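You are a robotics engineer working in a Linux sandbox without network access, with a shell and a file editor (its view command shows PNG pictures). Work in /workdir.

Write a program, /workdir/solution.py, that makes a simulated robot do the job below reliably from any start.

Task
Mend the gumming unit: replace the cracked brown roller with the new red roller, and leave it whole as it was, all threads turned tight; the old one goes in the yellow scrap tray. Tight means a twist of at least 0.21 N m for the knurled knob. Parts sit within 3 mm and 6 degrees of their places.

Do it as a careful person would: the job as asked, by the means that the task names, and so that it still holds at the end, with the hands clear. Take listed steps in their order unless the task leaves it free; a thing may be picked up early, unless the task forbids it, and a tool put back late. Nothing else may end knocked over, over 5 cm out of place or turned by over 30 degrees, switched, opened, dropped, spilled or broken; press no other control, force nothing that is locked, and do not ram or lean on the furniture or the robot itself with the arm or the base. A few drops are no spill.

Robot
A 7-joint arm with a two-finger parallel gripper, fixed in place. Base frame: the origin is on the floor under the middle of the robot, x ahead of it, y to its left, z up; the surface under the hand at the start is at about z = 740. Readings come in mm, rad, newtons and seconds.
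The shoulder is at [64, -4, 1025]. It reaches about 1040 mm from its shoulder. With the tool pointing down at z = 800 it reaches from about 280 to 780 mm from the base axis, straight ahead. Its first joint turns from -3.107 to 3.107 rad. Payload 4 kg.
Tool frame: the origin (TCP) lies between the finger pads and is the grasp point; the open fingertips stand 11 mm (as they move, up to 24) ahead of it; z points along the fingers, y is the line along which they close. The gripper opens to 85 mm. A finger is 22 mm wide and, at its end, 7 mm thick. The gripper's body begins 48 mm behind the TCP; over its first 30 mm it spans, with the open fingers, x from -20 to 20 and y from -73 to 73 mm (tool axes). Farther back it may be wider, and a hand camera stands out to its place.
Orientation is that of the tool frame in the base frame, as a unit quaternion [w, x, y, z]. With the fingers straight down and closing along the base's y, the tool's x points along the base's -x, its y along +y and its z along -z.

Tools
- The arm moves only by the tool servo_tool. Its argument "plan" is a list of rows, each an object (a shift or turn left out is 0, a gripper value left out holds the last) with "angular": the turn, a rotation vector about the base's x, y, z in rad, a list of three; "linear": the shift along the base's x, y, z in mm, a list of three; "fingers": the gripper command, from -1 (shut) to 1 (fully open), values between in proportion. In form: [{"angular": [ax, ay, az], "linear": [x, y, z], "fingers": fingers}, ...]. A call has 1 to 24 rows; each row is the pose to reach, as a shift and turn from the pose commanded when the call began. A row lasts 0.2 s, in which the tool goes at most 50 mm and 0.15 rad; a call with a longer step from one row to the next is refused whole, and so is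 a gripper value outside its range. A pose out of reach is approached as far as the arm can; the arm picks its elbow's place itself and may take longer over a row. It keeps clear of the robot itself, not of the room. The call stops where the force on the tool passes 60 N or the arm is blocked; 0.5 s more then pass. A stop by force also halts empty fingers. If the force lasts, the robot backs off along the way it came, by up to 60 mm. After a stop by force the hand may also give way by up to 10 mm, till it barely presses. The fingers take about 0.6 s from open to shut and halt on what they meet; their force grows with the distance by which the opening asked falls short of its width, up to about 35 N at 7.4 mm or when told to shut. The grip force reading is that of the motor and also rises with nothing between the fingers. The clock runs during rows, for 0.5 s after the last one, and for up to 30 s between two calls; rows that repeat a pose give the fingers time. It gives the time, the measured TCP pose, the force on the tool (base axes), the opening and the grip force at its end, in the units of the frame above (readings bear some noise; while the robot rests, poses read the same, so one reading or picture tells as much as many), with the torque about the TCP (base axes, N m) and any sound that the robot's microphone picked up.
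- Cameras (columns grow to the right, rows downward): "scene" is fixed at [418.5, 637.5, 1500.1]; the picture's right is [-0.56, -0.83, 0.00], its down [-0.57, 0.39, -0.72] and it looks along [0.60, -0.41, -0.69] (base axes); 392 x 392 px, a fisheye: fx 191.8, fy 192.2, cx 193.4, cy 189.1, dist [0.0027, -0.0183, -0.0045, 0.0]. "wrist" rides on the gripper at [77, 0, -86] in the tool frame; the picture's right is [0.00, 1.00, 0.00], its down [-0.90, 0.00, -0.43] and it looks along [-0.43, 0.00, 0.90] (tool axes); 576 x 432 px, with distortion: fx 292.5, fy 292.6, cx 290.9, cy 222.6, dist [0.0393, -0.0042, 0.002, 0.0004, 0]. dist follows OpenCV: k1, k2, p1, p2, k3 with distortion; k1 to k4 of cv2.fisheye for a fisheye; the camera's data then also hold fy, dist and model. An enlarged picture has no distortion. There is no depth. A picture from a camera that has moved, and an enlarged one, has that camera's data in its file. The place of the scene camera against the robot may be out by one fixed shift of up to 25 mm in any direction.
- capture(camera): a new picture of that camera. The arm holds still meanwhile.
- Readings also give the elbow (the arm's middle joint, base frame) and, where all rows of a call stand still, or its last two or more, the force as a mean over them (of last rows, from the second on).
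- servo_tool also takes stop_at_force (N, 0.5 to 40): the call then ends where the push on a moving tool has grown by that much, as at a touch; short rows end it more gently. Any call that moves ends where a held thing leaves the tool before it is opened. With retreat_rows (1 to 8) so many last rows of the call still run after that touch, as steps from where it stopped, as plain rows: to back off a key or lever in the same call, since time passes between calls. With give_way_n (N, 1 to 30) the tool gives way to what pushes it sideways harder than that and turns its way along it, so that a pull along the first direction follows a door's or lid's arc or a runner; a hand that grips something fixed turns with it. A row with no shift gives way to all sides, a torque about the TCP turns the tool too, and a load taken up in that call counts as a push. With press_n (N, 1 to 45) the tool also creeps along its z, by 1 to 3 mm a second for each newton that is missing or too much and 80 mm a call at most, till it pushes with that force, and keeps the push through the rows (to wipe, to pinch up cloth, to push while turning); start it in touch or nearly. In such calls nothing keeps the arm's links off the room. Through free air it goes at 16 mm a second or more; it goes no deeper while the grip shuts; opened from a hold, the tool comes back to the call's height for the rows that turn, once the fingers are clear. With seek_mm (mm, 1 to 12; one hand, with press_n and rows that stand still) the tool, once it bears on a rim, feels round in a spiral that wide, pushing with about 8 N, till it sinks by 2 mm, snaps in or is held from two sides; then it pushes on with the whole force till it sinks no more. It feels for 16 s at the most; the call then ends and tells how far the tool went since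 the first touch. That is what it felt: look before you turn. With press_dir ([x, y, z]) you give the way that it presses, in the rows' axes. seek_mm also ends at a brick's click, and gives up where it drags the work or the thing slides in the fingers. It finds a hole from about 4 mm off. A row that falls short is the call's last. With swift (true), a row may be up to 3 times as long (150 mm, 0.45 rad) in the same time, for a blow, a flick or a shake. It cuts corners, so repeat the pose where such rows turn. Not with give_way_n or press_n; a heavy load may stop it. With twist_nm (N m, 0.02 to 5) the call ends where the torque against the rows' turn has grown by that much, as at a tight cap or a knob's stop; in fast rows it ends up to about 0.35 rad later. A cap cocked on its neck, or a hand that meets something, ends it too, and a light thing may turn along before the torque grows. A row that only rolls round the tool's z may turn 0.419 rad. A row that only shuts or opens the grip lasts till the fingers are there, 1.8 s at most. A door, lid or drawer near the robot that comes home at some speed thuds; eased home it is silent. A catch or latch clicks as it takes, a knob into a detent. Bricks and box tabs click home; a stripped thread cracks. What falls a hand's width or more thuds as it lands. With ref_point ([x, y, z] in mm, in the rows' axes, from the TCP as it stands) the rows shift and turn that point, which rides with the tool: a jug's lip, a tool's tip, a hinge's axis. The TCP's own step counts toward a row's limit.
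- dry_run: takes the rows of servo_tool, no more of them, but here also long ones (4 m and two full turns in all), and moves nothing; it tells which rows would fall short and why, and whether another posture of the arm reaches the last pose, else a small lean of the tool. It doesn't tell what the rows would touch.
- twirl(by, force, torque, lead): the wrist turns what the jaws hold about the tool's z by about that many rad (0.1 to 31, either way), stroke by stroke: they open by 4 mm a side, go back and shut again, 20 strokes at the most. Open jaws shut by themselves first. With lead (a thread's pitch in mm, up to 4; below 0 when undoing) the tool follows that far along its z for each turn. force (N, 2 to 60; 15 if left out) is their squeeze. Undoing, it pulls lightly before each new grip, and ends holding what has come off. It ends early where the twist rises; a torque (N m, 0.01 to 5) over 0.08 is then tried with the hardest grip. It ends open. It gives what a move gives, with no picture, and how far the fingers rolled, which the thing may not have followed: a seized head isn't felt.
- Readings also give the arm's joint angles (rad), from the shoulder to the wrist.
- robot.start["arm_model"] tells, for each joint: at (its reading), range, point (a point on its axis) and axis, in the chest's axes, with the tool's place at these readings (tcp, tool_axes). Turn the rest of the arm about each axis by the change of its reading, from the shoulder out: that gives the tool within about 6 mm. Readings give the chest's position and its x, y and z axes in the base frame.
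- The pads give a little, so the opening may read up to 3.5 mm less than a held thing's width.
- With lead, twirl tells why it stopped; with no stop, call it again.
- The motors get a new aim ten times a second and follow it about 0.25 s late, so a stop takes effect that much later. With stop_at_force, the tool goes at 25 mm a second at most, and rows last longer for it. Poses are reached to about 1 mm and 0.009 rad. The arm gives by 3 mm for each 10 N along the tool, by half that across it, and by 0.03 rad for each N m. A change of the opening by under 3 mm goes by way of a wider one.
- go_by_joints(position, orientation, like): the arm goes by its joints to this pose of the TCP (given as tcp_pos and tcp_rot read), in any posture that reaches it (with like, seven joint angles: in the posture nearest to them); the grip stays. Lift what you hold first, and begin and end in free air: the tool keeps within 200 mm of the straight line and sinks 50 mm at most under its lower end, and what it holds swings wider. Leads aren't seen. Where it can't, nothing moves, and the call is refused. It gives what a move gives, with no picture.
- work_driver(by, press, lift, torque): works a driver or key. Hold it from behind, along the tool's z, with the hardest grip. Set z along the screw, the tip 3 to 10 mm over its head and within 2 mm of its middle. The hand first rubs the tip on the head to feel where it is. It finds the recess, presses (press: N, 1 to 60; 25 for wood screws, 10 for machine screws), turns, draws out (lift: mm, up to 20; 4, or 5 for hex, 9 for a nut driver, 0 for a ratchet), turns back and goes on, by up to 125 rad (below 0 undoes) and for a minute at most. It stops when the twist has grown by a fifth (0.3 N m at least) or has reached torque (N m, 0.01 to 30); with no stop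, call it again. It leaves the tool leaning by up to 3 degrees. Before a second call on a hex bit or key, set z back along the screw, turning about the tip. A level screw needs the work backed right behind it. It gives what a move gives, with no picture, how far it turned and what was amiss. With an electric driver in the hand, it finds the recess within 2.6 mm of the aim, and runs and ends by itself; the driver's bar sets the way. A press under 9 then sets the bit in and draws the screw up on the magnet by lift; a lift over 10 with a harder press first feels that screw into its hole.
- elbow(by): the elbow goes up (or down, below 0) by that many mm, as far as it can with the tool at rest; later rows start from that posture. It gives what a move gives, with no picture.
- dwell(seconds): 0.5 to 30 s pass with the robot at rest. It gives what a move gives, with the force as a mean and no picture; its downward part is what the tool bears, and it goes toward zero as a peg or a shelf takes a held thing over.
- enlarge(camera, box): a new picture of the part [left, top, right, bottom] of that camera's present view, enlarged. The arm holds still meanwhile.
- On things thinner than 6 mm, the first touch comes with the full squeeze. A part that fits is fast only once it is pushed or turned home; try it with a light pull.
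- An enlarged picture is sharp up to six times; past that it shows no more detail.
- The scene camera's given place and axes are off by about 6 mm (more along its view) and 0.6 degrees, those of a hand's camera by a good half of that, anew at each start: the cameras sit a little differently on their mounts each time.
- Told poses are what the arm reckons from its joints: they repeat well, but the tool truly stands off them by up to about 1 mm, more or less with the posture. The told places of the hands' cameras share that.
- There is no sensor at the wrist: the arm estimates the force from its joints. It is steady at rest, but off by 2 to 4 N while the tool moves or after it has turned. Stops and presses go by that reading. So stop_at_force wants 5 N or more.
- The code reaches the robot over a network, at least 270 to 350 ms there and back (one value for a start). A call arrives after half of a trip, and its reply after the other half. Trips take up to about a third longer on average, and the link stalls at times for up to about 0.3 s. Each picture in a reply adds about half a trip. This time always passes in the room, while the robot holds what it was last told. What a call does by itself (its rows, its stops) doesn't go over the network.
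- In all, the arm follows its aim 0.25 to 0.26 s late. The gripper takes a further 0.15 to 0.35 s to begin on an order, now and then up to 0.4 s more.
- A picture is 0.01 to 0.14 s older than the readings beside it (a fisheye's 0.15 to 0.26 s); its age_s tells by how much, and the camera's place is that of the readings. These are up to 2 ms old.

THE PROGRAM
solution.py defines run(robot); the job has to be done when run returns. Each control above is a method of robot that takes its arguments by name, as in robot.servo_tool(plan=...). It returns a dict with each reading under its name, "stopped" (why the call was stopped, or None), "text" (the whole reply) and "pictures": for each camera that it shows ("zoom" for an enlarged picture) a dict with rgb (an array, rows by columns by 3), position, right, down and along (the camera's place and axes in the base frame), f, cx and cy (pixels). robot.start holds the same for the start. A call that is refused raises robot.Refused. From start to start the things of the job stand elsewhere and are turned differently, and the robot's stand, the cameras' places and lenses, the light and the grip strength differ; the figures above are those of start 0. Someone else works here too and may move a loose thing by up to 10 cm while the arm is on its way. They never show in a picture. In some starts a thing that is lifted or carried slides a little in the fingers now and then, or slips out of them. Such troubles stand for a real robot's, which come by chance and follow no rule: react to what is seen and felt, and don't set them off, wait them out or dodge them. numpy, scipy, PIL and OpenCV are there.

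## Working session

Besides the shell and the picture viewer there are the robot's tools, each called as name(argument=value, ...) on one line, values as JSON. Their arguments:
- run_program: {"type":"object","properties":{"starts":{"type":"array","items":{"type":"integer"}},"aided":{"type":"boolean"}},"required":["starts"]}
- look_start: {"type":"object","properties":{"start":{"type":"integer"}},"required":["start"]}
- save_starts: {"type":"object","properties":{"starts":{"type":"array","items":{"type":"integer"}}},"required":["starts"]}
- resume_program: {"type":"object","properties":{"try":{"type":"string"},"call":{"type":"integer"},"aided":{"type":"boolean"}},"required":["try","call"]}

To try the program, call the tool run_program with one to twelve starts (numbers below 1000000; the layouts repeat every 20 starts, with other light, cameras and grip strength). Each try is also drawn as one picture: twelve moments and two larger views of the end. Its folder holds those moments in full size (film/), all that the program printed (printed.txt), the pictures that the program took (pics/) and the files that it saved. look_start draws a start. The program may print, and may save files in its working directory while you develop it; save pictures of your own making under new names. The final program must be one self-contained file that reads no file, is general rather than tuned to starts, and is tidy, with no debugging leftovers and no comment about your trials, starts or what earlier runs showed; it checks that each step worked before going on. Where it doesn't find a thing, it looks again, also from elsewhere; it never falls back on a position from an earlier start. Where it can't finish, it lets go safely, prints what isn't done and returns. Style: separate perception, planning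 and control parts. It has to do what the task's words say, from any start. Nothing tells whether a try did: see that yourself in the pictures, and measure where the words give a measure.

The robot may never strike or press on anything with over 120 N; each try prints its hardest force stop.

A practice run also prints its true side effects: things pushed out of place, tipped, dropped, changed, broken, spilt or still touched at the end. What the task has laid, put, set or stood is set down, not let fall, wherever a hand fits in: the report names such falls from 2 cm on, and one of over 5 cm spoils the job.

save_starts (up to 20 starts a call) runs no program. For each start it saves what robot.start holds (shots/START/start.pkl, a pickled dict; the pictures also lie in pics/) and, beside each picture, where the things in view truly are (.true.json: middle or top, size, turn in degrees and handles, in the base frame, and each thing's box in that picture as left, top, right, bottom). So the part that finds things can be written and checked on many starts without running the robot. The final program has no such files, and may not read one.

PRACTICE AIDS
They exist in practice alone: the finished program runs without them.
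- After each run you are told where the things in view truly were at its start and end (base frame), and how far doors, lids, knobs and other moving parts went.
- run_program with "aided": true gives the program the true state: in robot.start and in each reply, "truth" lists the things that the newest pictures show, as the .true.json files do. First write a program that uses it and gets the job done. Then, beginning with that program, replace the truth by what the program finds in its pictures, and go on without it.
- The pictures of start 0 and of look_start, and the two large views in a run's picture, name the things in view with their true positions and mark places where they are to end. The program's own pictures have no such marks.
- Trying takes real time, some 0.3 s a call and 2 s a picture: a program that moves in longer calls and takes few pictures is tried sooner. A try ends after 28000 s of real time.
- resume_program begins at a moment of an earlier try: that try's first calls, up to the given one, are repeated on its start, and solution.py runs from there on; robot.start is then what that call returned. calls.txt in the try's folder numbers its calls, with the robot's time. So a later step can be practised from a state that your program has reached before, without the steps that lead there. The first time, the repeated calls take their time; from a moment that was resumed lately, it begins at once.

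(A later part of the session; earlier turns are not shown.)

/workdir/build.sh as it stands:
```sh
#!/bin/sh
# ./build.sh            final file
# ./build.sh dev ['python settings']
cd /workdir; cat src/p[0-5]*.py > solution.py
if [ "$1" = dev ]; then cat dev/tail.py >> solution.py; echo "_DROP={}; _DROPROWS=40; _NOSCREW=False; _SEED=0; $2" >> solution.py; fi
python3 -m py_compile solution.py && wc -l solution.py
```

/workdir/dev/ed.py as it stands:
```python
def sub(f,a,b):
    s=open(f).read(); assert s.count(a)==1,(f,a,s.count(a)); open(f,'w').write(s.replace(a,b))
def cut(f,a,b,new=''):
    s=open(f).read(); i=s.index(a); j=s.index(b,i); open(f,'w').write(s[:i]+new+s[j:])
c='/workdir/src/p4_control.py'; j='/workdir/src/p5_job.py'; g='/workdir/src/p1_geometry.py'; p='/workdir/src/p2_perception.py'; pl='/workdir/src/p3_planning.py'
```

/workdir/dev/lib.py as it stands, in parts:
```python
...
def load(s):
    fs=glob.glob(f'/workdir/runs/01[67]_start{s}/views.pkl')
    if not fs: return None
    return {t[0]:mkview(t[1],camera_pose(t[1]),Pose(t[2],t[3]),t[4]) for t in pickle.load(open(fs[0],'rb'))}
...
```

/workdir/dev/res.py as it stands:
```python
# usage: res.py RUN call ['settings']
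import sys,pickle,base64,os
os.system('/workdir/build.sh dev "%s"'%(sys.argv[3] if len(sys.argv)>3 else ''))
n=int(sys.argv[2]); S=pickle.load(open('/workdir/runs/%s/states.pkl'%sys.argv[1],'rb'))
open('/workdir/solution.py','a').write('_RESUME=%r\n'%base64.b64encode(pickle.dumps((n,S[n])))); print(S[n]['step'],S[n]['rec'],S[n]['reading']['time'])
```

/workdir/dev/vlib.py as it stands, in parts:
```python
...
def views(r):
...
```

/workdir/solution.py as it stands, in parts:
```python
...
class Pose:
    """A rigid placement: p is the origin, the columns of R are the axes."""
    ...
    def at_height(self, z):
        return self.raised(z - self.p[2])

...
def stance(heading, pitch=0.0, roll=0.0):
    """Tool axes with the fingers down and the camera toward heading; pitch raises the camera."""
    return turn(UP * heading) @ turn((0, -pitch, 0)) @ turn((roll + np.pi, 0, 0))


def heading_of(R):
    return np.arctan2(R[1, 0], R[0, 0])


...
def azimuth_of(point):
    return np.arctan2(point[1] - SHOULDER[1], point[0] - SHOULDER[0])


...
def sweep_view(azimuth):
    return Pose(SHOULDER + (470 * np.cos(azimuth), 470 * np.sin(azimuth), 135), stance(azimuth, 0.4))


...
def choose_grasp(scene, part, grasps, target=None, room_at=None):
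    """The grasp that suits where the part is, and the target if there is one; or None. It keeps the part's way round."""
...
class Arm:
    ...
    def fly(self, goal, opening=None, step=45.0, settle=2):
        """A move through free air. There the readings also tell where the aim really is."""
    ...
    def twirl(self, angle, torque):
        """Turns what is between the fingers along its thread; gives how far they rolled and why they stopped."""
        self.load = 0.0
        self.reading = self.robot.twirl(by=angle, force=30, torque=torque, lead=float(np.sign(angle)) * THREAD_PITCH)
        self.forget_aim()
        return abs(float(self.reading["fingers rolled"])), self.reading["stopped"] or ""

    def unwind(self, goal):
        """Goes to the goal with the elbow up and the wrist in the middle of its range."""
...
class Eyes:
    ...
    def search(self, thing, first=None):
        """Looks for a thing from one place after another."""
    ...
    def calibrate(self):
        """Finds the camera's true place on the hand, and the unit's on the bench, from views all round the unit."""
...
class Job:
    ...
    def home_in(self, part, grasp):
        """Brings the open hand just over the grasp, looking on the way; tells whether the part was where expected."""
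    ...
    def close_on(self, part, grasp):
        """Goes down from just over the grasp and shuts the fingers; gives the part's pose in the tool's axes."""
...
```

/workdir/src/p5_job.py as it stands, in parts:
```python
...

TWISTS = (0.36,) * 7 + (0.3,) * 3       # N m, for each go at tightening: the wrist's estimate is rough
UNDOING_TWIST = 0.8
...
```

```bash
cd /workdir/dev && cat > t21.py <<'E'
import pickle,re,sys,glob
for r in sys.argv[1:]:
    V=pickle.load(open(f'/workdir/runs/{r}/views.pkl','rb')); L=open(f'/workdir/runs/{r}/log.txt').read().split('\n')
    for i,l in enumerate(L):
        m=re.match(r'\s*([\d.]+) SCREW_HOME (\w+)',l)
        if m:
            t=float(m[1]); before=[v for v in V if v['t']<t][-1]; after=[v for v in V if v['t']>t][0]
            rolled=[]; 
            for x in L[i+1:]:
                if 'CHECK_SEATED' in x: break
                rolled+=re.findall(r'rolled: ([\d.]+)',x)
            K=lambda v:min([k for k in v['truth'] if 'knob' in k['name']],key=lambda k:sum((a-b)**2 for a,b in zip(k['centre'][:2],v['tool'][0][:2])))
            a,b=K(before),K(after); d=(a['yaw']-b['yaw']+180)%360-180
            print(r,m[2],a['centre'],a['yaw'],b['centre'],b['yaw'],'turned 6 turns %+d deg'%d,rolled, 'sum %+.0f deg'%(sum(map(float,rolled))*57.296-2160))
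E
python3 t21.py 026_start7 026_start4 026_start13 021_start10 021_start13 021_start2 019_start0 019_start17 019_start3
```

```text
026_start7 right [505.0, -198.0, 886.0] 144.0 [503.0, -195.0, 849.0] 108.0 turned 6 turns +36 deg ['12.566', '12.566', '12.566', '0.017', '0.017'] sum +2 deg
026_start7 left [503.0, 13.0, 886.0] 84.0 [503.0, 15.0, 849.0] 41.0 turned 6 turns +43 deg ['12.566', '12.566', '12.566', '0.14', '0.017'] sum +9 deg
026_start4 right [553.0, -195.0, 886.0] 138.0 [553.0, -195.0, 849.0] 106.0 turned 6 turns +32 deg ['12.566', '12.566', '12.566', '0.192', '0.035'] sum +13 deg
026_start4 left [553.0, 15.0, 887.0] 115.0 [553.0, 15.0, 849.0] 81.0 turned 6 turns +34 deg ['12.566', '12.566', '12.566', '0.297', '0.017'] sum +18 deg
026_start13 right [599.0, 324.0, 886.0] -46.0 [599.0, 324.0, 849.0] -76.0 turned 6 turns +30 deg ['12.566', '12.566', '12.566', '0.192', '0.367'] sum +32 deg
026_start13 left [451.0, 472.0, 887.0] 134.0 [451.0, 472.0, 849.0] 106.0 turned 6 turns +28 deg ['12.566', '12.566', '12.566', '0.192', '0.035'] sum +13 deg
021_start10 right [602.0, -145.0, 886.0] -75.0 [603.0, -145.0, 849.0] -117.0 turned 6 turns +42 deg ['5.079', '0.017'] sum -1868 deg
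021_start10 left [603.0, 66.0, 887.0] -93.0 [603.0, 65.0, 849.0] -135.0 turned 6 turns +42 deg ['5.079', '0.017'] sum -1868 deg
021_start13 right [599.0, 323.0, 886.0] 81.0 [599.0, 323.0, 849.0] 38.0 turned 6 turns +43 deg ['4.904', '0.017'] sum -1878 deg
021_start13 left [450.0, 472.0, 886.0] 53.0 [451.0, 472.0, 849.0] 16.0 turned 6 turns +37 deg ['5.323', '0.017'] sum -1854 deg
021_start2 right [530.0, 395.0, 885.0] -30.0 [530.0, 395.0, 849.0] -63.0 turned 6 turns +33 deg ['5.079', '0.017'] sum -1868 deg
021_start2 left [380.0, 542.0, 885.0] -46.0 [381.0, 543.0, 849.0] -80.0 turned 6 turns +34 deg ['5.096', '0.017'] sum -1867 deg
019_start0 right [553.0, -144.0, 886.0] 17.0 [553.0, -145.0, 849.0] -22.0 turned 6 turns +39 deg ['5.253', '0.367'] sum -1838 deg
019_start0 left [552.0, 66.0, 887.0] -107.0 [552.0, 65.0, 849.0] -143.0 turned 6 turns +36 deg ['5.253', '0.035'] sum -1857 deg
019_start17 right [603.0, -144.0, 889.0] 18.0 [602.0, -145.0, 849.0] -26.0 turned 6 turns +44 deg ['5.096', '0.017'] sum -1867 deg
019_start17 left [601.0, 66.0, 889.0] -92.0 [602.0, 65.0, 849.0] -133.0 turned 6 turns +41 deg ['5.079', '0.0'] sum -1869 deg
019_start3 right [652.0, -95.0, 887.0] -74.0 [652.0, -95.0, 849.0] -118.0 turned 6 turns +44 deg ['5.096', '0.017'] sum -1867 deg
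019_start3 left [652.0, 115.0, 887.0] -93.0 [652.0, 115.0, 849.0] -135.0 turned 6 turns +42 deg ['5.096', '0.017'] sum -1867 deg
```

```bash
cd /workdir && ./build.sh && cat > dev/probe2.py <<'E'

def run(robot):
    job=Job(robot); arm,scene,eyes=job.arm,job.scene,job.eyes
    start = sweep_view(np.clip(azimuth_of(arm.aim.p), -1.3, 1.3))
    arm.fly(arm.aim.at_height(start.p[2]), opening=85, settle=0); arm.unwind(start); eyes.search(scene.frame, start); eyes.calibrate()
    knob=scene.knobs[1]; grasp=choose_grasp(scene,knob,knob.kind.grasps); job.home_in(knob,grasp); job.close_on(knob,grasp); home=arm.aim.p
    def yaw():
        ks=[k for k in robot.capture(camera="wrist")["truth"] if 'knob' in k['name']]
        return min(ks,key=lambda k:np.hypot(k['centre'][0]-home[0],k['centre'][1]-home[1]))['yaw']
    y0=yaw(); rel=lambda:'%+.0f'%((y0-yaw()+180)%360-180)
    print('y0',y0)
    def back(): arm.fly(Pose(home,stance(heading_of(arm.aim.R))),settle=0)
    for T in (0.05,0.12,0.2,0.28,0.36,0.36,0.36,0.45,0.45,0.45,0.55,0.55,0.7,1.0):
        r,why=arm.twirl(-1.6,0.9); out=['T',T,'loose',rel(),why]
        for k in range(3):
            back(); r,why=arm.twirl(np.pi,T); out+=['|',rel(),'r%.2f'%r,why.replace('the twist at the wrist rose to the torque asked for','MET'),arm.reading.get('sound','')]
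        back(); print(*out)
E
cat dev/probe2.py >> solution.py
```

```text
1712 solution.py
```

run_program(starts=[7,13,0], aided=true)

```text
start 7: the program ran to its end; ended at 923 s after 188 calls; force stops 0; side effects: none; picture: runs/028_start7/film.png
truly, at the start (base frame, mm): red roller middle [526.0, -358.0, 764.0], turned -65.0 degrees; blue roller middle [530.0, -90.0, 814.0], turned -90.0 degrees; bearing keeper middle [530.0, 15.0, 833.0], turned -90.0 degrees; bearing keeper middle [530.0, -195.0, 833.0], turned -90.0 degrees; knurled knob middle [503.0, 15.0, 849.0], turned -90.0 degrees; knurled knob middle [503.0, -195.0, 849.0], turned -90.0 degrees; cracked brown roller middle [530.0, -90.0, 778.0], turned -90.0 degrees; scrap top [590.0, 250.0, 744.0], turned -90.0 degrees; roller frame middle [530.0, -90.0, 796.0], turned -90.0 degrees; roller leaflet middle [834.0, -33.0, 873.0], turned -88.0 degrees
truly, at the end (base frame, mm): red roller middle [526.0, -358.0, 764.0], turned -65.0 degrees; blue roller middle [530.0, -91.0, 814.0], turned -90.0 degrees; bearing keeper middle [530.0, 14.0, 833.0], turned -90.0 degrees; bearing keeper middle [529.0, -196.0, 833.0], turned -90.0 degrees; knurled knob middle [503.0, 14.0, 849.0], turned -90.0 degrees; knurled knob middle [502.0, -196.0, 849.0], turned -143.0 degrees; cracked brown roller middle [530.0, -91.0, 778.0], turned -90.0 degrees; scrap top [590.0, 250.0, 744.0], turned -90.0 degrees; roller frame middle [530.0, -91.0, 796.0], turned -90.0 degrees; roller cradle middle [580.0, -360.0, 755.0], turned 0.0 degrees; roller leaflet middle [834.0, -33.0, 873.0], turned -88.0 degrees; pin block middle [670.0, -540.0, 759.0], turned -90.0 degrees
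y0 -90.0
T 0.05 loose -92  | -12 r1.24 MET  | -3 r0.04 MET  | +1 r0.02 MET 
T 0.12 loose -91  | +2 r1.26 MET  | +4 r0.04 MET  | +7 r0.02 MET 
T 0.2 loose -85  | +16 r1.66 MET  | +21 r0.04 MET  | +23 r0.02 MET 
T 0.28 loose -69  | +29 r1.66 MET  | +38 r0.02 MET  | +41 r0.02 MET 
T 0.36 loose -51  | +43 r1.24 MET  | +45 r0.02 MET  | +46 r0.02 MET 
T 0.36 loose -43  | +41 r1.24 MET  | +43 r0.02 MET  | +46 r0.02 MET 
T 0.36 loose -45  | +39 r1.24 MET  | +42 r0.02 MET  | +45 r0.02 MET 
T 0.45 loose -45  | +46 r2.01 MET  | +47 r0.02 MET  | +47 r0.02 MET 
T 0.45 loose -38  | +46 r1.24 MET  | +47 r0.02 MET  | +47 r0.02 MET 
T 0.45 loose -39  | +47 r3.14   | +49 r3.14   | +50 r0.30 MET 
T 0.55 loose -38  | +48 r3.14   | +48 r0.30 MET  | +51 r1.73 MET 
T 0.55 loose -24  | +48 r3.14   | +48 r0.02 MET  | +49 r0.02 MET 
T 0.7 loose -38  | +49 r3.14   | +50 r3.14   | +52 r3.14  
T 1.0 loose -9  | +50 r2.43 it turns too hard, or the strokes slip, at about 0.70 N m  | +52 r3.14   | +53 r3.14

start 13: the program ran to its end; ended at 902 s after 188 calls; force stops 0; side effects: none; picture: runs/028_start13/film.png
truly, at the start (base frame, mm): red roller middle [731.0, 158.0, 767.0], turned 39.0 degrees; blue roller middle [544.0, 417.0, 814.0], turned -45.0 degrees; bearing keeper middle [470.0, 491.0, 833.0], turned -45.0 degrees; bearing keeper middle [619.0, 343.0, 833.0], turned -45.0 degrees; knurled knob middle [451.0, 472.0, 849.0], turned -45.0 degrees; cracked brown roller middle [544.0, 417.0, 778.0], turned -45.0 degrees; scrap top [346.0, 700.0, 744.0], turned -45.0 degrees; bench scale middle [-283.0, 368.0, 909.0], turned 48.0 degrees
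truly, at the end (base frame, mm): red roller middle [731.0, 158.0, 767.0], turned 39.0 degrees; blue roller middle [544.0, 417.0, 814.0], turned -45.0 degrees; bearing keeper middle [470.0, 491.0, 833.0], turned -45.0 degrees; bearing keeper middle [618.0, 342.0, 833.0], turned -45.0 degrees; knurled knob middle [451.0, 472.0, 849.0], turned -45.0 degrees; knurled knob middle [599.0, 323.0, 849.0], turned -100.0 degrees; cracked brown roller middle [544.0, 417.0, 778.0], turned -45.0 degrees; scrap top [346.0, 700.0, 744.0], turned -45.0 degrees; roller frame middle [544.0, 417.0, 796.0], turned -45.0 degrees; roller cradle middle [712.0, 182.0, 755.0], turned 39.0 degrees; roller leaflet middle [808.0, 557.0, 873.0], turned -47.0 degrees; pin block middle [962.0, 198.0, 759.0], turned -45.0 degrees
y0 -45.0
T 0.05 loose -92  | -4 r1.24 MET  | -2 r0.00 MET  | -1 r0.00 MET 
T 0.12 loose -93  | +4 r1.24 MET  | +5 r0.02 MET  | +8 r0.02 MET 
T 0.2 loose -84  | +10 r1.66 MET  | +14 r0.04 MET  | +18 r0.02 MET 
T 0.28 loose -73  | +22 r1.24 MET  | +24 r0.02 MET  | +25 r0.02 MET 
T 0.36 loose -67  | +29 r1.24 MET  | +32 r0.02 MET  | +35 r0.02 MET 
T 0.36 loose -57  | +38 r1.24 MET  | +41 r0.02 MET  | +44 r0.02 MET 
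T 0.36 loose -47  | +46 r1.24 MET  | +48 r0.02 MET  | +49 r0.02 MET 
T 0.45 loose -40  | +51 r2.01 MET  | +51 r0.02 MET  | +51 r0.02 MET 
T 0.45 loose -35  | +51 r1.22 MET  | +51 r0.02 MET  | +51 r0.02 MET 
T 0.45 loose -35  | +48 r1.24 MET  | +50 r0.02 MET  | +51 r0.02 MET 
T 0.55 loose -36  | +51 r2.02 MET  | +54 r3.14   | +54 r0.56 MET 
T 0.55 loose -31  | +52 r3.14   | +53 r0.19 MET  | +53 r0.02 MET 
T 0.7 loose -31  | +52 r3.14   | +55 r3.14   | +57 r3.14  
T 1.0 loose -13  | +52 r3.14   | +54 r3.14   | +55 r3.14

start 0: the program ran to its end; ended at 909 s after 188 calls; force stops 0; side effects: none; picture: runs/028_start0/film.png
truly, at the start (base frame, mm): red roller middle [413.0, -92.0, 758.0], turned -79.0 degrees; blue roller middle [580.0, -40.0, 814.0], turned -90.0 degrees; bearing keeper middle [580.0, 65.0, 833.0], turned -90.0 degrees; bearing keeper middle [580.0, -145.0, 833.0], turned -90.0 degrees; knurled knob middle [553.0, -145.0, 849.0], turned -90.0 degrees; cracked brown roller middle [580.0, -40.0, 778.0], turned -90.0 degrees; scrap top [640.0, 300.0, 744.0], turned -90.0 degrees; bench scale tare button middle [19.0, 427.0, 919.0], slid to -0.0 (shut 0.0, open 2.0)
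truly, at the end (base frame, mm): red roller middle [413.0, -92.0, 758.0], turned -79.0 degrees; blue roller middle [580.0, -40.0, 814.0], turned -90.0 degrees; bearing keeper middle [580.0, 65.0, 833.0], turned -90.0 degrees; bearing keeper middle [579.0, -145.0, 833.0], turned -90.0 degrees; knurled knob middle [552.0, -145.0, 849.0], turned -142.0 degrees; cracked brown roller middle [580.0, -40.0, 778.0], turned -90.0 degrees; scrap top [640.0, 300.0, 744.0], turned -90.0 degrees; roller frame middle [580.0, -40.0, 796.0], turned -90.0 degrees; roller cradle middle [630.0, -310.0, 755.0], turned 0.0 degrees; roller leaflet middle [872.0, -110.0, 873.0], turned -86.0 degrees; pin block middle [720.0, -490.0, 759.0], turned -90.0 degrees
truly, parts that move: bench scale tare button slides from 0 (shut) to 2 (open) mm: -0 at the start, -0 to -0 on the way, -0 at the end
y0 -90.0
T 0.05 loose -92  | -4 r1.24 MET  | -2 r0.00 MET  | +0 r0.00 MET 
T 0.12 loose -91  | +6 r1.66 MET  | +7 r0.00 MET  | +9 r0.02 MET 
T 0.2 loose -83  | +18 r1.66 MET  | +24 r0.02 MET  | +26 r0.00 MET 
T 0.28 loose -66  | +30 r1.66 MET  | +38 r0.02 MET  | +41 r0.02 MET 
T 0.36 loose -50  | +32 r1.24 MET  | +35 r0.02 MET  | +38 r0.02 MET 
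T 0.36 loose -54  | +40 r1.24 MET  | +43 r0.02 MET  | +45 r0.02 MET 
T 0.36 loose -45  | +39 r1.24 MET  | +42 r0.02 MET  | +43 r0.02 MET 
T 0.45 loose -47  | +48 r2.02 MET  | +49 r0.02 MET  | +49 r0.02 MET 
T 0.45 loose -36  | +49 r3.14   | +49 r0.51 MET  | +50 r0.02 MET 
T 0.45 loose -35  | +49 r1.24 MET  | +50 r0.02 MET  | +50 r0.02 MET 
T 0.55 loose -36  | +50 r3.14   | +50 r0.28 MET  | +52 r3.14  
T 0.55 loose -38  | +50 r2.27 MET  | +52 r3.14   | +54 r3.14  
T 0.7 loose -26  | +51 r3.14   | +52 r3.14   | +53 r2.20 MET 
T 1.0 loose -31  | +49 r3.14   | +51 r3.14   | +52 r3.14
```

```bash
cd /workdir && python3 - <<'E'
exec(open('/workdir/dev/ed.py').read())
sub(j,'TWISTS = (0.36,) * 7 + (0.3,) * 3 ','TWISTS = (0.42,) * 6 + (0.3,) * 4 ')
E
grep -n "STATE" runs/025_start38/log.txt | sed -n 8,16p; python3 dev/res.py 025_start38 290 "_STEPS=1"
```

```text
250: 483.8 STATE 164
284: 525.6 STATE 187
305: 550.1 STATE 199
360: 616.1 STATE 232
376: 634.4 STATE 242
406: 668.5 STATE 259
425: 689.9 STATE 272
456: 723.6 STATE 290
475: 743.0 STATE 303
1807 solution.py
fit the red roller True 723.6
```

resume_program(try="025_start38", call=290, aided=true)

```text
start 38: the program ran to its end; ended at 848 s after 70 calls; force stops 0; side effects: none; picture: runs/029_start38/film.png
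truly, at the start (base frame, mm): red roller middle [513.0, -436.0, 764.0], turned -146.0 degrees; blue roller middle [630.0, -140.0, 814.0], turned -90.0 degrees; bearing keeper middle [630.0, -35.0, 833.0], turned -90.0 degrees; bearing keeper middle [630.0, -245.0, 833.0], turned -90.0 degrees; knurled knob middle [603.0, -35.0, 849.0], turned -90.0 degrees; knurled knob middle [603.0, -245.0, 849.0], turned -90.0 degrees; cracked brown roller middle [630.0, -140.0, 778.0], turned -90.0 degrees; scrap top [690.0, 200.0, 744.0], turned -90.0 degrees; yellow scrap tray middle [690.0, 200.0, 755.0], turned -90.0 degrees; roller frame middle [630.0, -140.0, 796.0], turned -90.0 degrees
truly, at the end (base frame, mm): red roller middle [630.0, -141.0, 778.0], turned -90.0 degrees; blue roller middle [490.0, -138.0, 758.0], turned -90.0 degrees; bearing keeper middle [463.0, 29.0, 747.0], turned -88.0 degrees; bearing keeper middle [400.0, -270.0, 747.0], turned -90.0 degrees; knurled knob middle [419.0, -29.0, 749.0], turned -94.0 degrees; knurled knob middle [409.0, -210.0, 749.0], turned 35.0 degrees; cracked brown roller middle [690.0, 201.0, 762.0], turned 0.0 degrees; scrap top [690.0, 200.0, 744.0], turned -90.0 degrees; roller frame middle [630.0, -140.0, 796.0], turned -90.0 degrees; roller leaflet middle [876.0, -195.0, 873.0], turned -84.0 degrees; roller cradle middle [598.0, -437.0, 755.0], turned -33.0 degrees
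fit the red roller: the fingers met something on the way down
fit the red roller: it has slid in the fingers
left: []
```

```bash
cd /workdir; grep -v "  fit v" runs/029_start38/log.txt | cut -c1-200 | head -120
```

```text
   0.0 ATTEMPT fit the red roller
   0.0 STATE 290
   0.0 RECOVER
   0.0 STATE 290
 725.3   > servo   2 [0. 0. 0.] [0. 0. 0.]  -> [504.1, -313.1, 776.9] F [0.7, 0.0, 0.2] Mz 0.04 w 65.9 j3/7 -0.817 0.021 
 727.1   > servo   5 [  0.    0.  127.9] [0. 0. 0.]  -> [503.6, -312.8, 905.1] F [1.1, 1.4, -1.3] Mz -0.01 w 65.9 j3/7 -1.031 0.161 
 727.1 ATTEMPT fit the red roller
 727.1 STATE 292
 727.1 TAKE red roller
 729.1   > servo   3 [0. 0. 0.] [-0.  0.  0.]  -> [503.8, -313.0, 905.2] F [0.9, 1.2, -1.2] Mz 0.0 w 53.8 j3/7 -1.031 0.161 
 730.8   > servo   1 [-0.3  8.7 -0.1] [-0. -0. -0.]  -> [503.4, -304.6, 904.4] F [0.4, 0.8, -0.1] Mz -0.07 w 53.8 j3/7 -1.028 0.141 
 732.8   > servo   5 [  0.    0.  -92.4] [-0. -0. -0.]  -> [503.7, -304.3, 812.2] F [0.6, 0.5, -1.8] Mz -0.08 w 53.8 j3/7 -0.874 0.04 
 732.8 LIFT red roller
 734.5   > servo   1 [0.2 0.3 0. ] [-0. -0. -0.]  -> [503.8, -304.3, 812.4] F [0.5, 0.7, -1.8] Mz -0.09 w 53.8 j3/7 -0.874 0.04 
 736.9   > servo   9 [  0.    0.  -44.1] [0. 0. 0.] {'stop_at_force': 7} -> [504.0, -305.0, 785.6] F [-0.3, -0.1, 0.9] Mz 0.11 w 53.8 j3/7 -0.815 0.016 ['stopped in row 8: TOUCH']
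 738.4   > servo   4 [  0.    0.  -17.2] [0. 0. 0.] {'stop_at_force': 7} -> [504.3, -305.0, 783.6] F [-0.1, -0.4, -0.3] Mz -0.08 w 53.8 j3/7 -0.806 0.016 ['stopped in row 3: TOUCH']
 740.2   > servo   4 [  0.    0.  -15.2] [0. 0. 0.] {'stop_at_force': 7} -> [503.6, -303.9, 775.5] F [-0.5, 0.9, 2.0] Mz 0.09 w 53.8 j3/7 -0.787 0.005 ['stopped in row 4: TOUCH']
 741.6   > servo   2 [ 0.   0.  -7.1] [0. 0. 0.] {'stop_at_force': 7} -> [504.3, -304.8, 775.8] F [-1.2, -0.4, 1.5] Mz -0.05 w 53.8 j3/7 -0.782 0.005 ['stopped in row 2: TOUCH']
 741.6 TROUBLE in lift the fingers met something on the way down
 741.6 TROUBLE in take the fingers met something on the way down
 741.6 RECOVER
 741.6 STATE 302
 743.1   > servo   2 [0. 0. 0.] [0. 0. 0.]  -> [504.0, -304.1, 775.0] F [-0.2, 0.7, -0.7] Mz -0.06 w 65.9 j3/7 -0.78 0.003 
 745.1   > servo   5 [  0.    0.  129.2] [-0.  0. -0.]  -> [504.3, -303.9, 904.2] F [1.1, -0.1, -0.6] Mz -0.03 w 65.9 j3/7 -1.009 0.152 
 745.1 TAKE red roller
 747.2   > servo   6 [-46.9  -1.1 167.5] [ 0.  0. -0.]  -> [457.1, -304.4, 1071.4] F [0.6, 0.9, -0.7] Mz -0.08 w 85.0 j3/7 -1.234 0.339 
 750.0   > servo   6 [  45.     0.8 -167.1] [ 0.   -0.13 -0.  ]  -> [501.8, -304.1, 904.1] F [-0.1, 0.8, -0.4] Mz 0.11 w 53.8 j3/7 -1.042 0.185 
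 752.1   > servo   1 [-0.2  8.2  0.3] [-0. -0.  0.]  -> [502.0, -295.7, 904.6] F [0.0, 0.4, -1.6] Mz -0.04 w 53.8 j3/7 -1.035 0.164 
 753.9   > servo   5 [  0.    0.  -92.4] [ 0. -0. -0.]  -> [501.8, -295.5, 812.3] F [0.1, -0.2, -1.2] Mz 0.03 w 53.8 j3/7 -0.815 0.047 
 753.9 LIFT red roller
 755.7   > servo   1 [ 0.3 -0.1  0. ] [0. 0. 0.]  -> [502.1, -296.6, 812.3] F [-0.1, 0.5, -1.5] Mz -0.03 w 53.8 j3/7 -0.817 0.049 
 758.4   > servo   9 [  0.    0.  -43.7] [-0.  0. -0.] {'stop_at_force': 7} -> [502.8, -296.2, 780.9] F [-0.8, -0.7, 0.3] Mz -0.11 w 54.2 j3/7 -0.709 0.01 ['stopped in row 9: TOUCH']
 759.9   > servo   3 [  0.    0.  -12.1] [-0.  0.  0.] {'stop_at_force': 7} -> [501.4, -296.9, 777.7] F [-0.5, -1.1, 1.4] Mz 0.05 w 54.2 j3/7 -0.681 -0.002 ['stopped in row 3: TOUCH']
 761.2   > servo   2 [ 0.   0.  -8.9] [-0.  0. -0.] {'stop_at_force': 7} -> [502.3, -297.5, 771.8] F [-1.2, -0.8, 6.6] Mz -0.01 w 54.2 j3/7 -0.66 -0.009 
 763.0   > servo   2 [0. 0. 0.] [0. 0. 0.]  -> [502.2, -298.9, 773.0] F [-0.5, -3.2, 5.7] Mz 0.04 w 36.7 j3/7 -0.677 0.009 
 764.3   > servo   2 [0. 0. 8.] [-0.  0. -0.] {'stop_at_force': 12} -> [502.3, -295.7, 775.5] F [0.4, 0.1, -4.5] Mz 0.03 w 36.3 j3/7 -0.696 0.016 
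 765.6   > servo   2 [-0.1 -3.2  5.5] [-0.01 -0.01  0.  ] {'stop_at_force': 12} -> [501.7, -299.6, 782.2] F [-0.1, -0.1, -3.9] Mz 0.05 w 36.3 j3/7 -0.712 0.028 
 767.5   > servo   5 [  0.   0. 124.] [-0.  0. -0.]  -> [502.0, -299.3, 906.7] F [0.5, 0.7, -2.9] Mz -0.06 w 36.3 j3/7 -1.044 0.171 
 767.5 INSERT red roller
 767.5 ALIGN red roller frame
 771.2   > servo   14 [127.7 158.3   0. ] [0.01 0.01 1.55]  -> [629.5, -140.8, 906.6] F [-2.3, 1.1, -3.1] Mz -0.08 w 36.3 j3/7 -1.353 1.485 
 773.6   > servo   3 [-0.5 -4.2 -0.8] [ 0.01  0.01 -0.02]  -> [629.3, -144.7, 906.0] F [-2.6, 2.0, -2.5] Mz -0.05 w 36.3 j3/7 -1.349 1.478 
 773.6 GRIP [ 2.38 -0.18  5.25] r[  0. -15. -20.] aim-pose [ 0.42  0.05 -0.54] r[ 1. -1. -1.]
 773.6 TROUBLE in insert it has slid in the fingers
 773.6 RECOVER
 773.6 STATE 323
 773.6 LAY_DOWN
 773.6 SURVEY
 778.3   > servo   15 [-85.5   5.6 249.7] [-0.12  0.11 -1.55]  -> [543.1, -139.5, 1155.8] F [-0.4, -0.1, -3.1] Mz 0.03 w 36.3 j3/7 -1.18 -0.035 
 778.3 ALIGN red roller
 782.7   > servo   10 [   0.2  230.  -250.3] [ 0.01 -0.14 -0.02]  -> [543.7, 90.9, 904.8] F [0.5, -1.6, -3.0] Mz 0.07 w 35.9 j3/7 -0.688 -1.152 
 782.7 GRIP [ 1.61 -0.16  6.27] r[-0. 11. -4.] aim-pose [-0.07 -0.15  0.12] r[ 2. -2.  4.]
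 782.7 LOWER
 784.5   > servo   1 [ 0.4 -0.1  0. ] [-0.01  0.02  0.02]  -> [544.1, 90.9, 904.7] F [0.0, -1.1, -2.8] Mz 0.14 w 35.9 j3/7 -0.714 -1.096 
 786.6   > servo   6 [  0.    0.  -82.5] [-0. -0.  0.]  -> [543.9, 90.2, 822.6] F [-1.0, 0.0, -2.7] Mz 0.13 w 35.9 j3/7 -0.374 -1.538 
 789.2   > servo   8 [  0.1   0.1 -37.1] [-0.  0.  0.] {'stop_at_force': 8} -> [544.4, 90.2, 785.6] F [1.6, 0.7, -3.0] Mz -0.16 w 35.9 j3/7 -0.288 -1.878 
 792.0   > servo   13 [  0.   0. -20.] [-0.  0. -0.] {'stop_at_force': 5.5} -> [544.2, 90.7, 774.8] F [-0.4, 0.5, -2.9] Mz -0.04 w 35.9 j3/7 -0.309 -1.963 ['stopped in row 9: TOUCH']
 792.0 GAP 0.40 red roller
 793.6   > servo   2 [0. 0. 0.] [0. 0. 0.]  -> [544.2, 90.7, 774.8] F [-0.3, 0.3, -0.5] Mz -0.03 w 54.2 j3/7 -0.309 -1.96 
 794.9   > servo   2 [ 0.  0. 20.] [0. 0. 0.]  -> [544.1, 90.3, 794.7] F [-0.3, 0.4, -1.9] Mz -0.22 w 54.2 j3/7 -0.281 -1.759 
 796.7   > servo   4 [  0.    0.  110.2] [0. 0. 0.]  -> [544.7, 90.4, 905.7] F [-0.5, -1.2, -2.0] Mz 0.01 w 54.2 j3/7 -0.726 -1.087 
 798.1   > servo   3 [0. 0. 0.] [0. 0. 0.]  -> [544.4, 90.9, 904.6] F [-0.5, -1.5, -1.4] Mz 0.11 w 54.2 j3/7 -0.724 -1.089 
 798.1 TAKE red roller
 800.4   > servo   3 [ 4.3 -0.3  0.1] [0.   0.12 0.  ]  -> [548.7, 89.8, 905.1] F [0.2, -1.0, -1.8] Mz 0.11 w 54.2 j3/7 -0.813 -0.901 
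 802.1   > servo   1 [-0.3  0.1 -0. ] [-0.  0.  0.]  -> [548.8, 89.8, 905.2] F [0.1, -0.6, -1.9] Mz 0.09 w 54.2 j3/7 -0.812 -0.901 
 804.0   > servo   5 [  0.    0.  -92.2] [-0.  0.  0.]  -> [548.4, 90.6, 812.9] F [0.6, -0.5, -0.6] Mz -0.04 w 54.2 j3/7 -0.585 -1.161 
 804.0 LIFT red roller
 805.7   > servo   1 [-0.2  0.1  0. ] [-0.  0.  0.]  -> [548.4, 90.5, 813.0] F [0.7, -0.5, -0.5] Mz -0.04 w 54.2 j3/7 -0.585 -1.161 
 808.5   > servo   9 [  0.    0.  -43.9] [-0.  0. -0.] {'stop_at_force': 7} -> [548.3, 90.8, 768.9] F [-0.1, -0.5, 0.3] Mz 0.2 w 54.2 j3/7 -0.431 -1.325 
 810.6   > servo   2 [0. 0. 0.] [0. 0. 0.]  -> [548.0, 90.3, 769.0] F [-2.5, 0.1, 3.3] Mz 0.09 w 35.9 j3/7 -0.424 -1.333 
 812.0   > servo   2 [0. 0. 8.] [0. 0. 0.] {'stop_at_force': 12} -> [548.3, 89.6, 777.3] F [-0.4, 0.4, -4.6] Mz -0.12 w 35.9 j3/7 -0.457 -1.286 
 813.9   > servo   5 [  0.   0. 128.] [0. 0. 0.]  -> [548.0, 89.6, 905.1] F [0.1, 0.3, -4.3] Mz -0.12 w 35.9 j3/7 -0.794 -0.892 
 813.9 INSERT red roller
 813.9 ALIGN red roller frame
 817.6   > servo   14 [  81.  -229.1    0. ] [0.   0.   1.57]  -> [629.0, -138.9, 904.9] F [-3.0, 0.6, -5.3] Mz -0.19 w 35.9 j3/7 -1.344 1.401 
 817.6 GRIP [ 2.18 -0.2   0.74] r[  0. -20.   0.] aim-pose [-0.19 -0.08  0.01] r[-1. -0. -1.]
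 817.6 LOWER
 819.7   > servo   1 [ 0.1 -2.2  0. ] [ 0.02  0.   -0.  ]  -> [629.0, -141.7, 904.9] F [-3.0, 1.1, -5.1] Mz -0.24 w 35.9 j3/7 -1.349 1.419 
 821.4   > servo   4 [  0.    0.  -49.8] [-0.  0. -0.]  -> [629.6, -140.8, 855.2] F [-2.5, 0.0, -3.6] Mz -0.09 w 35.9 j3/7 -1.332 1.405 
 827.1   > servo   24 [ -0.1  -0.  -38.3] [ 0. -0. -0.] {'stop_at_force': 5.5} -> [629.6, -140.9, 816.3] F [0.8, 0.7, -3.8] Mz 0.01 w 35.9 j3/7 -1.321 1.395 
 832.1   > servo   23 [ -0.1  -0.  -36.7] [ 0. -0. -0.] {'stop_at_force': 5.5} -> [629.4, -141.0, 789.0] F [-0.2, 0.1, -3.7] Mz -0.08 w 35.9 j3/7 -1.288 1.389 ['stopped in row 20: TOUCH']
 832.1 GAP -0.15 red roller
 833.8   > servo   2 [0. 0. 0.] [0. 0. 0.]  -> [629.3, -141.4, 789.4] F [0.3, 1.4, -1.2] Mz -0.11 w 53.8 j3/7 -1.292 1.4 
 835.1   > servo   2 [ 0.  0. 20.] [0. 0. 0.]  -> [629.1, -140.9, 808.9] F [-0.1, 0.6, -2.2] Mz -0.19 w 53.8 j3/7 -1.3 1.4 
 835.1 CHECK_SEATED red roller
 836.8   > servo   4 [ 0.  0. 96.] [0. 0. 0.]  -> [629.0, -141.3, 906.3] F [-0.2, 1.1, -2.1] Mz -0.22 w 53.8 j3/7 -1.356 1.412 
 841.6   > servo   20 [-0.2  0.9  0. ] [-0.01  0.02 -2.73]  -> [629.2, -140.3, 906.0] F [0.2, 0.4, -1.2] Mz -0.09 w 53.8 j3/7 -0.525 -1.504 
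 843.6   > servo   5 [-0.   0.1  0. ] [ 0.    0.   -0.41]  -> [629.1, -140.2, 905.6] F [-0.1, 0.5, -0.3] Mz -0.2 w 53.8 j3/7 -0.405 -1.81 
 843.6 SEATED red roller [-0.16 -0.76 -0.46]
 843.6 ATTEMPT withdraw
 843.6 STATE 358
 846.6   > servo   2 [0. 0. 0.] [0. 0. 0.]  -> [629.2, -140.2, 905.8] F [0.2, 0.6, -0.4] Mz -0.21 w 65.9 j3/7 -0.405 -1.81 
 848.1   > servo   3 [  0.    0.  134.8] [0. 0. 0.]  -> [628.4, -140.3, 1040.4] F [0.0, -0.3, -1.6] Mz -0.19 w 65.9 j3/7 -0.449 -1.66 
```

```bash
cd /workdir && ./build.sh dev "_DROP={'knob':0.45,'keeper':0.45,'roller':0.55}; _NOSCREW=True; _SEED=3; _DROPROWS=26"
```

```text
1807 solution.py
```

run_program(starts=[41,42,43,45,46,49,54,57], aided=true)

```text
start 41: the program ran to its end; ended at 1280 s after 455 calls; force stops 0; side effects: none; picture: runs/030_start41/film.png
truly, at the start (base frame, mm): red roller middle [638.0, -426.0, 767.0], turned 12.0 degrees; blue roller middle [680.0, -90.0, 814.0], turned -90.0 degrees; bearing keeper middle [680.0, 15.0, 833.0], turned -90.0 degrees; bearing keeper middle [680.0, -195.0, 833.0], turned -90.0 degrees; knurled knob middle [653.0, 15.0, 849.0], turned -90.0 degrees; knurled knob middle [653.0, -195.0, 849.0], turned -90.0 degrees; cracked brown roller middle [680.0, -90.0, 778.0], turned -90.0 degrees; scrap top [740.0, 250.0, 744.0], turned -90.0 degrees; roller frame middle [680.0, -90.0, 796.0], turned -90.0 degrees
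truly, at the end (base frame, mm): red roller middle [680.0, -89.0, 778.0], turned 90.0 degrees; blue roller middle [681.0, -90.0, 814.0], turned -90.0 degrees; bearing keeper middle [680.0, 16.0, 833.0], turned 90.0 degrees; bearing keeper middle [681.0, -194.0, 833.0], turned -90.0 degrees; knurled knob middle [653.0, 15.0, 855.0], turned 144.0 degrees; cracked brown roller middle [740.0, 251.0, 762.0], turned 0.0 degrees; scrap top [740.0, 250.0, 744.0], turned -90.0 degrees; yellow scrap tray middle [740.0, 250.0, 755.0], turned -90.0 degrees; roller frame middle [680.0, -90.0, 796.0], turned -90.0 degrees
take off the left knob: it slipped out of the fingers
take off the blue roller: it slipped out of the fingers
take off the blue roller: it slipped out of the fingers
fit the left keeper: it slipped out of the fingers
The unit is mended.

start 42: the program ran to its end; ended at 2181 s after 669 calls; force stops 0; side effects: none; picture: runs/030_start42/film.png
truly, at the start (base frame, mm): red roller middle [677.0, 312.0, 764.0], turned -60.0 degrees; blue roller middle [474.0, 488.0, 814.0], turned -45.0 degrees; bearing keeper middle [400.0, 562.0, 833.0], turned -45.0 degrees; bearing keeper middle [548.0, 414.0, 833.0], turned -45.0 degrees; knurled knob middle [380.0, 543.0, 849.0], turned -45.0 degrees; knurled knob middle [529.0, 395.0, 849.0], turned -45.0 degrees; cracked brown roller middle [474.0, 488.0, 778.0], turned -45.0 degrees; scrap top [276.0, 771.0, 744.0], turned -45.0 degrees
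truly, at the end (base frame, mm): red roller middle [473.0, 488.0, 778.0], turned -45.0 degrees; blue roller middle [475.0, 487.0, 814.0], turned -45.0 degrees; bearing keeper middle [400.0, 562.0, 833.0], turned -45.0 degrees; bearing keeper middle [549.0, 414.0, 833.0], turned -45.0 degrees; cracked brown roller middle [275.0, 768.0, 762.0], turned -135.0 degrees; scrap top [276.0, 770.0, 744.0], turned -45.0 degrees
take off the left knob: it slipped out of the fingers
take off the right knob: it slipped out of the fingers
take off the right keeper: it slipped out of the fingers
fit the red roller: it slipped out of the fingers
fit the blue roller: it slipped out of the fingers
fit the right keeper: it slipped out of the fingers
fit the right keeper: it slipped out of the fingers
fit the left knob: the left knob is nowhere to be seen
fit the left knob: the left knob is nowhere to be seen
fit the left knob: the left knob is nowhere to be seen
Not done: fit the left knob; see that the brown roller is still in the scrap tray

start 43: the program ran to its end; ended at 1569 s after 527 calls; force stops 0; side effects: none; picture: runs/030_start43/film.png
truly, at the start (base frame, mm): red roller middle [671.0, -299.0, 764.0], turned -132.0 degrees; blue roller middle [680.0, 10.0, 814.0], turned -90.0 degrees; bearing keeper middle [680.0, 115.0, 833.0], turned -90.0 degrees; bearing keeper middle [680.0, -95.0, 833.0], turned -90.0 degrees; knurled knob middle [653.0, 115.0, 849.0], turned -90.0 degrees; knurled knob middle [653.0, -95.0, 849.0], turned -90.0 degrees; cracked brown roller middle [680.0, 10.0, 778.0], turned -90.0 degrees; scrap top [740.0, 350.0, 744.0], turned -90.0 degrees; roller frame middle [680.0, 10.0, 796.0], turned -90.0 degrees
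truly, at the end (base frame, mm): red roller middle [678.0, 9.0, 778.0], turned -89.0 degrees; blue roller middle [677.0, 9.0, 814.0], turned -89.0 degrees; bearing keeper middle [676.0, 114.0, 833.0], turned -90.0 degrees; bearing keeper middle [679.0, -96.0, 833.0], turned -89.0 degrees; knurled knob middle [648.0, 114.0, 855.0], turned 140.0 degrees; cracked brown roller middle [738.0, 350.0, 762.0], turned 0.0 degrees; scrap top [739.0, 350.0, 744.0], turned -90.0 degrees; yellow scrap tray middle [739.0, 350.0, 755.0], turned -90.0 degrees; roller frame middle [677.0, 10.0, 796.0], turned -89.0 degrees
truly, parts that move: bench scale tare button slides from 0 (shut) to 2 (open) mm: -0 at the start, -0 to -0 on the way, -0 at the end
take off the left knob: it slipped out of the fingers
take off the right knob: it slipped out of the fingers
take off the right keeper: it slipped out of the fingers
take off the blue roller: it slipped out of the fingers
take off the blue roller: the arm was stopped: stopped in row 2: the held thing left the tool; the commanded pose is now the measured one
fit the red roller: it slipped out of the fingers
fit the left keeper: it slipped out of the fingers
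fit the left knob: it slipped out of the fingers
fit the left knob: it slipped out of the fingers
fit the left knob: the arm does not reach [653. 115. 905.]
The unit is mended.

start 45: the program ran to its end; ended at 1218 s after 424 calls; force stops 0; side effects: none; picture: runs/030_start45/film.png
truly, at the start (base frame, mm): red roller middle [155.0, -696.0, 764.0], turned -154.0 degrees; blue roller middle [346.0, -474.0, 814.0], turned -135.0 degrees; bearing keeper middle [421.0, -400.0, 833.0], turned -135.0 degrees; bearing keeper middle [272.0, -548.0, 833.0], turned -135.0 degrees; knurled knob middle [402.0, -381.0, 849.0], turned -135.0 degrees; knurled knob middle [253.0, -529.0, 849.0], turned -135.0 degrees; cracked brown roller middle [346.0, -474.0, 778.0], turned -135.0 degrees; scrap top [629.0, -276.0, 744.0], turned -135.0 degrees; roller frame middle [346.0, -474.0, 796.0], turned -135.0 degrees; yellow scrap tray middle [629.0, -276.0, 755.0], turned -135.0 degrees
truly, at the end (base frame, mm): red roller middle [347.0, -473.0, 778.0], turned -135.0 degrees; blue roller middle [346.0, -474.0, 814.0], turned -135.0 degrees; bearing keeper middle [420.0, -400.0, 833.0], turned -135.0 degrees; bearing keeper middle [272.0, -548.0, 833.0], turned -135.0 degrees; knurled knob middle [401.0, -380.0, 855.0], turned 48.0 degrees; knurled knob middle [253.0, -529.0, 855.0], turned 98.0 degrees; cracked brown roller middle [631.0, -275.0, 762.0], turned -45.0 degrees; scrap top [630.0, -276.0, 744.0], turned -135.0 degrees; yellow scrap tray middle [630.0, -276.0, 755.0], turned -135.0 degrees; roller frame middle [346.0, -474.0, 796.0], turned -135.0 degrees
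take off the blue roller: it slipped out of the fingers
fit the red roller: it slipped out of the fingers
fit the right keeper: it slipped out of the fingers
fit the left keeper: it slipped out of the fingers
fit the left knob: it slipped out of the fingers
The unit is mended.

start 46: the program ran to its end; ended at 1082 s after 265 calls; force stops 0; side effects: none; picture: runs/030_start46/film.png
truly, at the start (base frame, mm): red roller middle [555.0, -181.0, 767.0], turned 13.0 degrees; blue roller middle [580.0, 110.0, 814.0], turned -90.0 degrees; bearing keeper middle [580.0, 215.0, 833.0], turned -90.0 degrees; bearing keeper middle [580.0, 5.0, 833.0], turned -90.0 degrees; knurled knob middle [553.0, 215.0, 849.0], turned -90.0 degrees; knurled knob middle [553.0, 5.0, 849.0], turned -90.0 degrees; cracked brown roller middle [580.0, 110.0, 778.0], turned -90.0 degrees; scrap top [640.0, 450.0, 744.0], turned -90.0 degrees; roller frame middle [580.0, 110.0, 796.0], turned -90.0 degrees; yellow scrap tray middle [640.0, 450.0, 755.0], turned -90.0 degrees
truly, at the end (base frame, mm): red roller middle [555.0, -181.0, 767.0], turned 13.0 degrees; blue roller middle [580.0, 110.0, 814.0], turned -90.0 degrees; bearing keeper middle [580.0, 215.0, 833.0], turned -90.0 degrees; bearing keeper middle [580.0, 5.0, 833.0], turned -90.0 degrees; knurled knob middle [538.0, 156.0, 761.0], turned 108.0 degrees; knurled knob middle [553.0, 5.0, 849.0], turned -90.0 degrees; cracked brown roller middle [580.0, 110.0, 778.0], turned -90.0 degrees; scrap top [640.0, 450.0, 744.0], turned -90.0 degrees
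truly, parts that move: bench scale tare button slides from 0 (shut) to 2 (open) mm: -0 at the start, -0 to -0 on the way, -0 at the end
take off the left knob: it slipped out of the fingers
take off the left knob: the left knob is nowhere to be seen
take off the left knob: the left knob is nowhere to be seen
take off the left knob: the left knob is nowhere to be seen
Not done: take off the left knob; take off the right knob; take off the left keeper; take off the right keeper; take off the blue roller; put the brown roller in the scrap tray; fit the red roller; fit the blue roller; fit the right keeper; fit the left keeper; fit the right knob; fit the left knob; see that the brown roller is still in the scrap tray

start 49: the program ran to its end; ended at 1552 s after 601 calls; force stops 0; side effects: pp die1 was pushed out of place; picture: runs/030_start49/film.png
truly, at the start (base frame, mm): red roller middle [609.0, -268.0, 764.0], turned 78.0 degrees; blue roller middle [630.0, 10.0, 814.0], turned -90.0 degrees; bearing keeper middle [630.0, 115.0, 833.0], turned -90.0 degrees; bearing keeper middle [630.0, -95.0, 833.0], turned -90.0 degrees; knurled knob middle [603.0, 115.0, 849.0], turned -90.0 degrees; knurled knob middle [603.0, -95.0, 849.0], turned -90.0 degrees; cracked brown roller middle [630.0, 10.0, 778.0], turned -90.0 degrees; scrap top [690.0, 350.0, 744.0], turned -90.0 degrees; roller frame middle [630.0, 10.0, 796.0], turned -90.0 degrees
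truly, at the end (base frame, mm): red roller middle [629.0, 10.0, 778.0], turned 90.0 degrees; blue roller middle [630.0, 10.0, 814.0], turned -90.0 degrees; bearing keeper middle [629.0, 115.0, 833.0], turned -90.0 degrees; bearing keeper middle [630.0, -95.0, 833.0], turned -90.0 degrees; knurled knob middle [602.0, 115.0, 855.0], turned -180.0 degrees; knurled knob middle [603.0, -95.0, 855.0], turned -128.0 degrees; cracked brown roller middle [689.0, 349.0, 762.0], turned 180.0 degrees; scrap top [690.0, 350.0, 744.0], turned -90.0 degrees; yellow scrap tray middle [690.0, 350.0, 755.0], turned -90.0 degrees; roller frame middle [630.0, 10.0, 796.0], turned -90.0 degrees; roller leaflet middle [898.0, 49.0, 873.0], turned -84.0 degrees
take off the left knob: it slipped out of the fingers
take off the right knob: it slipped out of the fingers
take off the left keeper: it slipped out of the fingers
take off the blue roller: it slipped out of the fingers
take off the blue roller: the arm was stopped: stopped in row 3: the held thing left the tool; the commanded pose is now the measured one
put the brown roller in the scrap tray: it slipped out of the fingers
put the brown roller in the scrap tray: it slipped out of the fingers
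fit the red roller: the fingers met something on the way down
fit the red roller: the fingers met something on the way down
fit the red roller: the fingers met something on the way down
fit the red roller: the fingers met something on the way down
fit the red roller: the fingers met something on the way down
fit the left knob: it slipped out of the fingers
The unit is mended.

start 54: the program ran to its end; ended at 1934 s after 603 calls; force stops 0; side effects: none; picture: runs/030_start54/film.png
truly, at the start (base frame, mm): red roller middle [604.0, -345.0, 767.0], turned 12.0 degrees; blue roller middle [580.0, -40.0, 814.0], turned -90.0 degrees; bearing keeper middle [580.0, 65.0, 833.0], turned -90.0 degrees; bearing keeper middle [580.0, -145.0, 833.0], turned -90.0 degrees; knurled knob middle [553.0, 65.0, 849.0], turned -90.0 degrees; knurled knob middle [553.0, -145.0, 849.0], turned -90.0 degrees; cracked brown roller middle [580.0, -40.0, 778.0], turned -90.0 degrees; scrap top [640.0, 300.0, 744.0], turned -90.0 degrees; roller frame middle [580.0, -40.0, 796.0], turned -90.0 degrees
truly, at the end (base frame, mm): red roller middle [580.0, -40.0, 778.0], turned 90.0 degrees; blue roller middle [580.0, -40.0, 814.0], turned -90.0 degrees; bearing keeper middle [580.0, 65.0, 833.0], turned -90.0 degrees; bearing keeper middle [579.0, -145.0, 833.0], turned -90.0 degrees; cracked brown roller middle [642.0, 300.0, 762.0], turned 0.0 degrees; scrap top [641.0, 300.0, 744.0], turned -90.0 degrees; bench scale tare button middle [19.0, 427.0, 919.0], slid to -0.0 (shut 0.0, open 2.0); bench scale middle [-40.0, 510.0, 909.0], turned 3.0 degrees; rubber stamp middle [-240.0, 430.0, 939.0], turned 12.0 degrees
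truly, parts that move: bench scale tare button slides from 0 (shut) to 2 (open) mm: -0 at the start, -0 to -0 on the way, -0 at the end
take off the right knob: it slipped out of the fingers
take off the left keeper: it slipped out of the fingers
take off the right keeper: it slipped out of the fingers
take off the blue roller: it slipped out of the fingers
put the brown roller in the scrap tray: it slipped out of the fingers
fit the left knob: it slipped out of the fingers
fit the left knob: the left knob is nowhere to be seen
fit the left knob: the left knob is nowhere to be seen
fit the left knob: the left knob is nowhere to be seen
Not done: fit the left knob; see that the brown roller is still in the scrap tray

start 57: the program ran to its end; ended at 1863 s after 569 calls; force stops 0; side effects: none; picture: runs/030_start57/film.png
truly, at the start (base frame, mm): red roller middle [489.0, -60.0, 758.0], turned -63.0 degrees; blue roller middle [630.0, -40.0, 814.0], turned -90.0 degrees; bearing keeper middle [630.0, 65.0, 833.0], turned -90.0 degrees; bearing keeper middle [630.0, -145.0, 833.0], turned -90.0 degrees; knurled knob middle [603.0, 65.0, 849.0], turned -90.0 degrees; knurled knob middle [603.0, -145.0, 849.0], turned -90.0 degrees; cracked brown roller middle [630.0, -40.0, 778.0], turned -90.0 degrees; scrap top [690.0, 300.0, 744.0], turned -90.0 degrees; bench scale middle [10.0, 510.0, 909.0], turned 3.0 degrees
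truly, at the end (base frame, mm): red roller middle [627.0, -41.0, 778.0], turned -89.0 degrees; blue roller middle [627.0, -41.0, 814.0], turned -89.0 degrees; bearing keeper middle [625.0, 65.0, 833.0], turned -89.0 degrees; bearing keeper middle [629.0, -145.0, 833.0], turned -89.0 degrees; knurled knob middle [584.0, -47.0, 761.0], turned -35.0 degrees; knurled knob middle [602.0, -146.0, 855.0], turned -89.0 degrees; cracked brown roller middle [689.0, 301.0, 762.0], turned 0.0 degrees; scrap top [691.0, 300.0, 744.0], turned -90.0 degrees; bench scale tare button middle [69.0, 427.0, 919.0], slid to -0.0 (shut 0.0, open 2.0); bench scale middle [10.0, 510.0, 909.0], turned 3.0 degrees; rubber stamp middle [-190.0, 430.0, 939.0], turned 12.0 degrees
truly, parts that move: bench scale tare button slides from 0 (shut) to 2 (open) mm: -0 at the start, -0 to -0 on the way, -0 at the end
take off the left keeper: it slipped out of the fingers
put the brown roller in the scrap tray: it slipped out of the fingers
fit the left knob: it slipped out of the fingers
fit the left knob: the left knob is nowhere to be seen
fit the left knob: the left knob is nowhere to be seen
fit the left knob: the left knob is nowhere to be seen
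Not done: fit the left knob; see that the brown roller is still in the scrap tray
```

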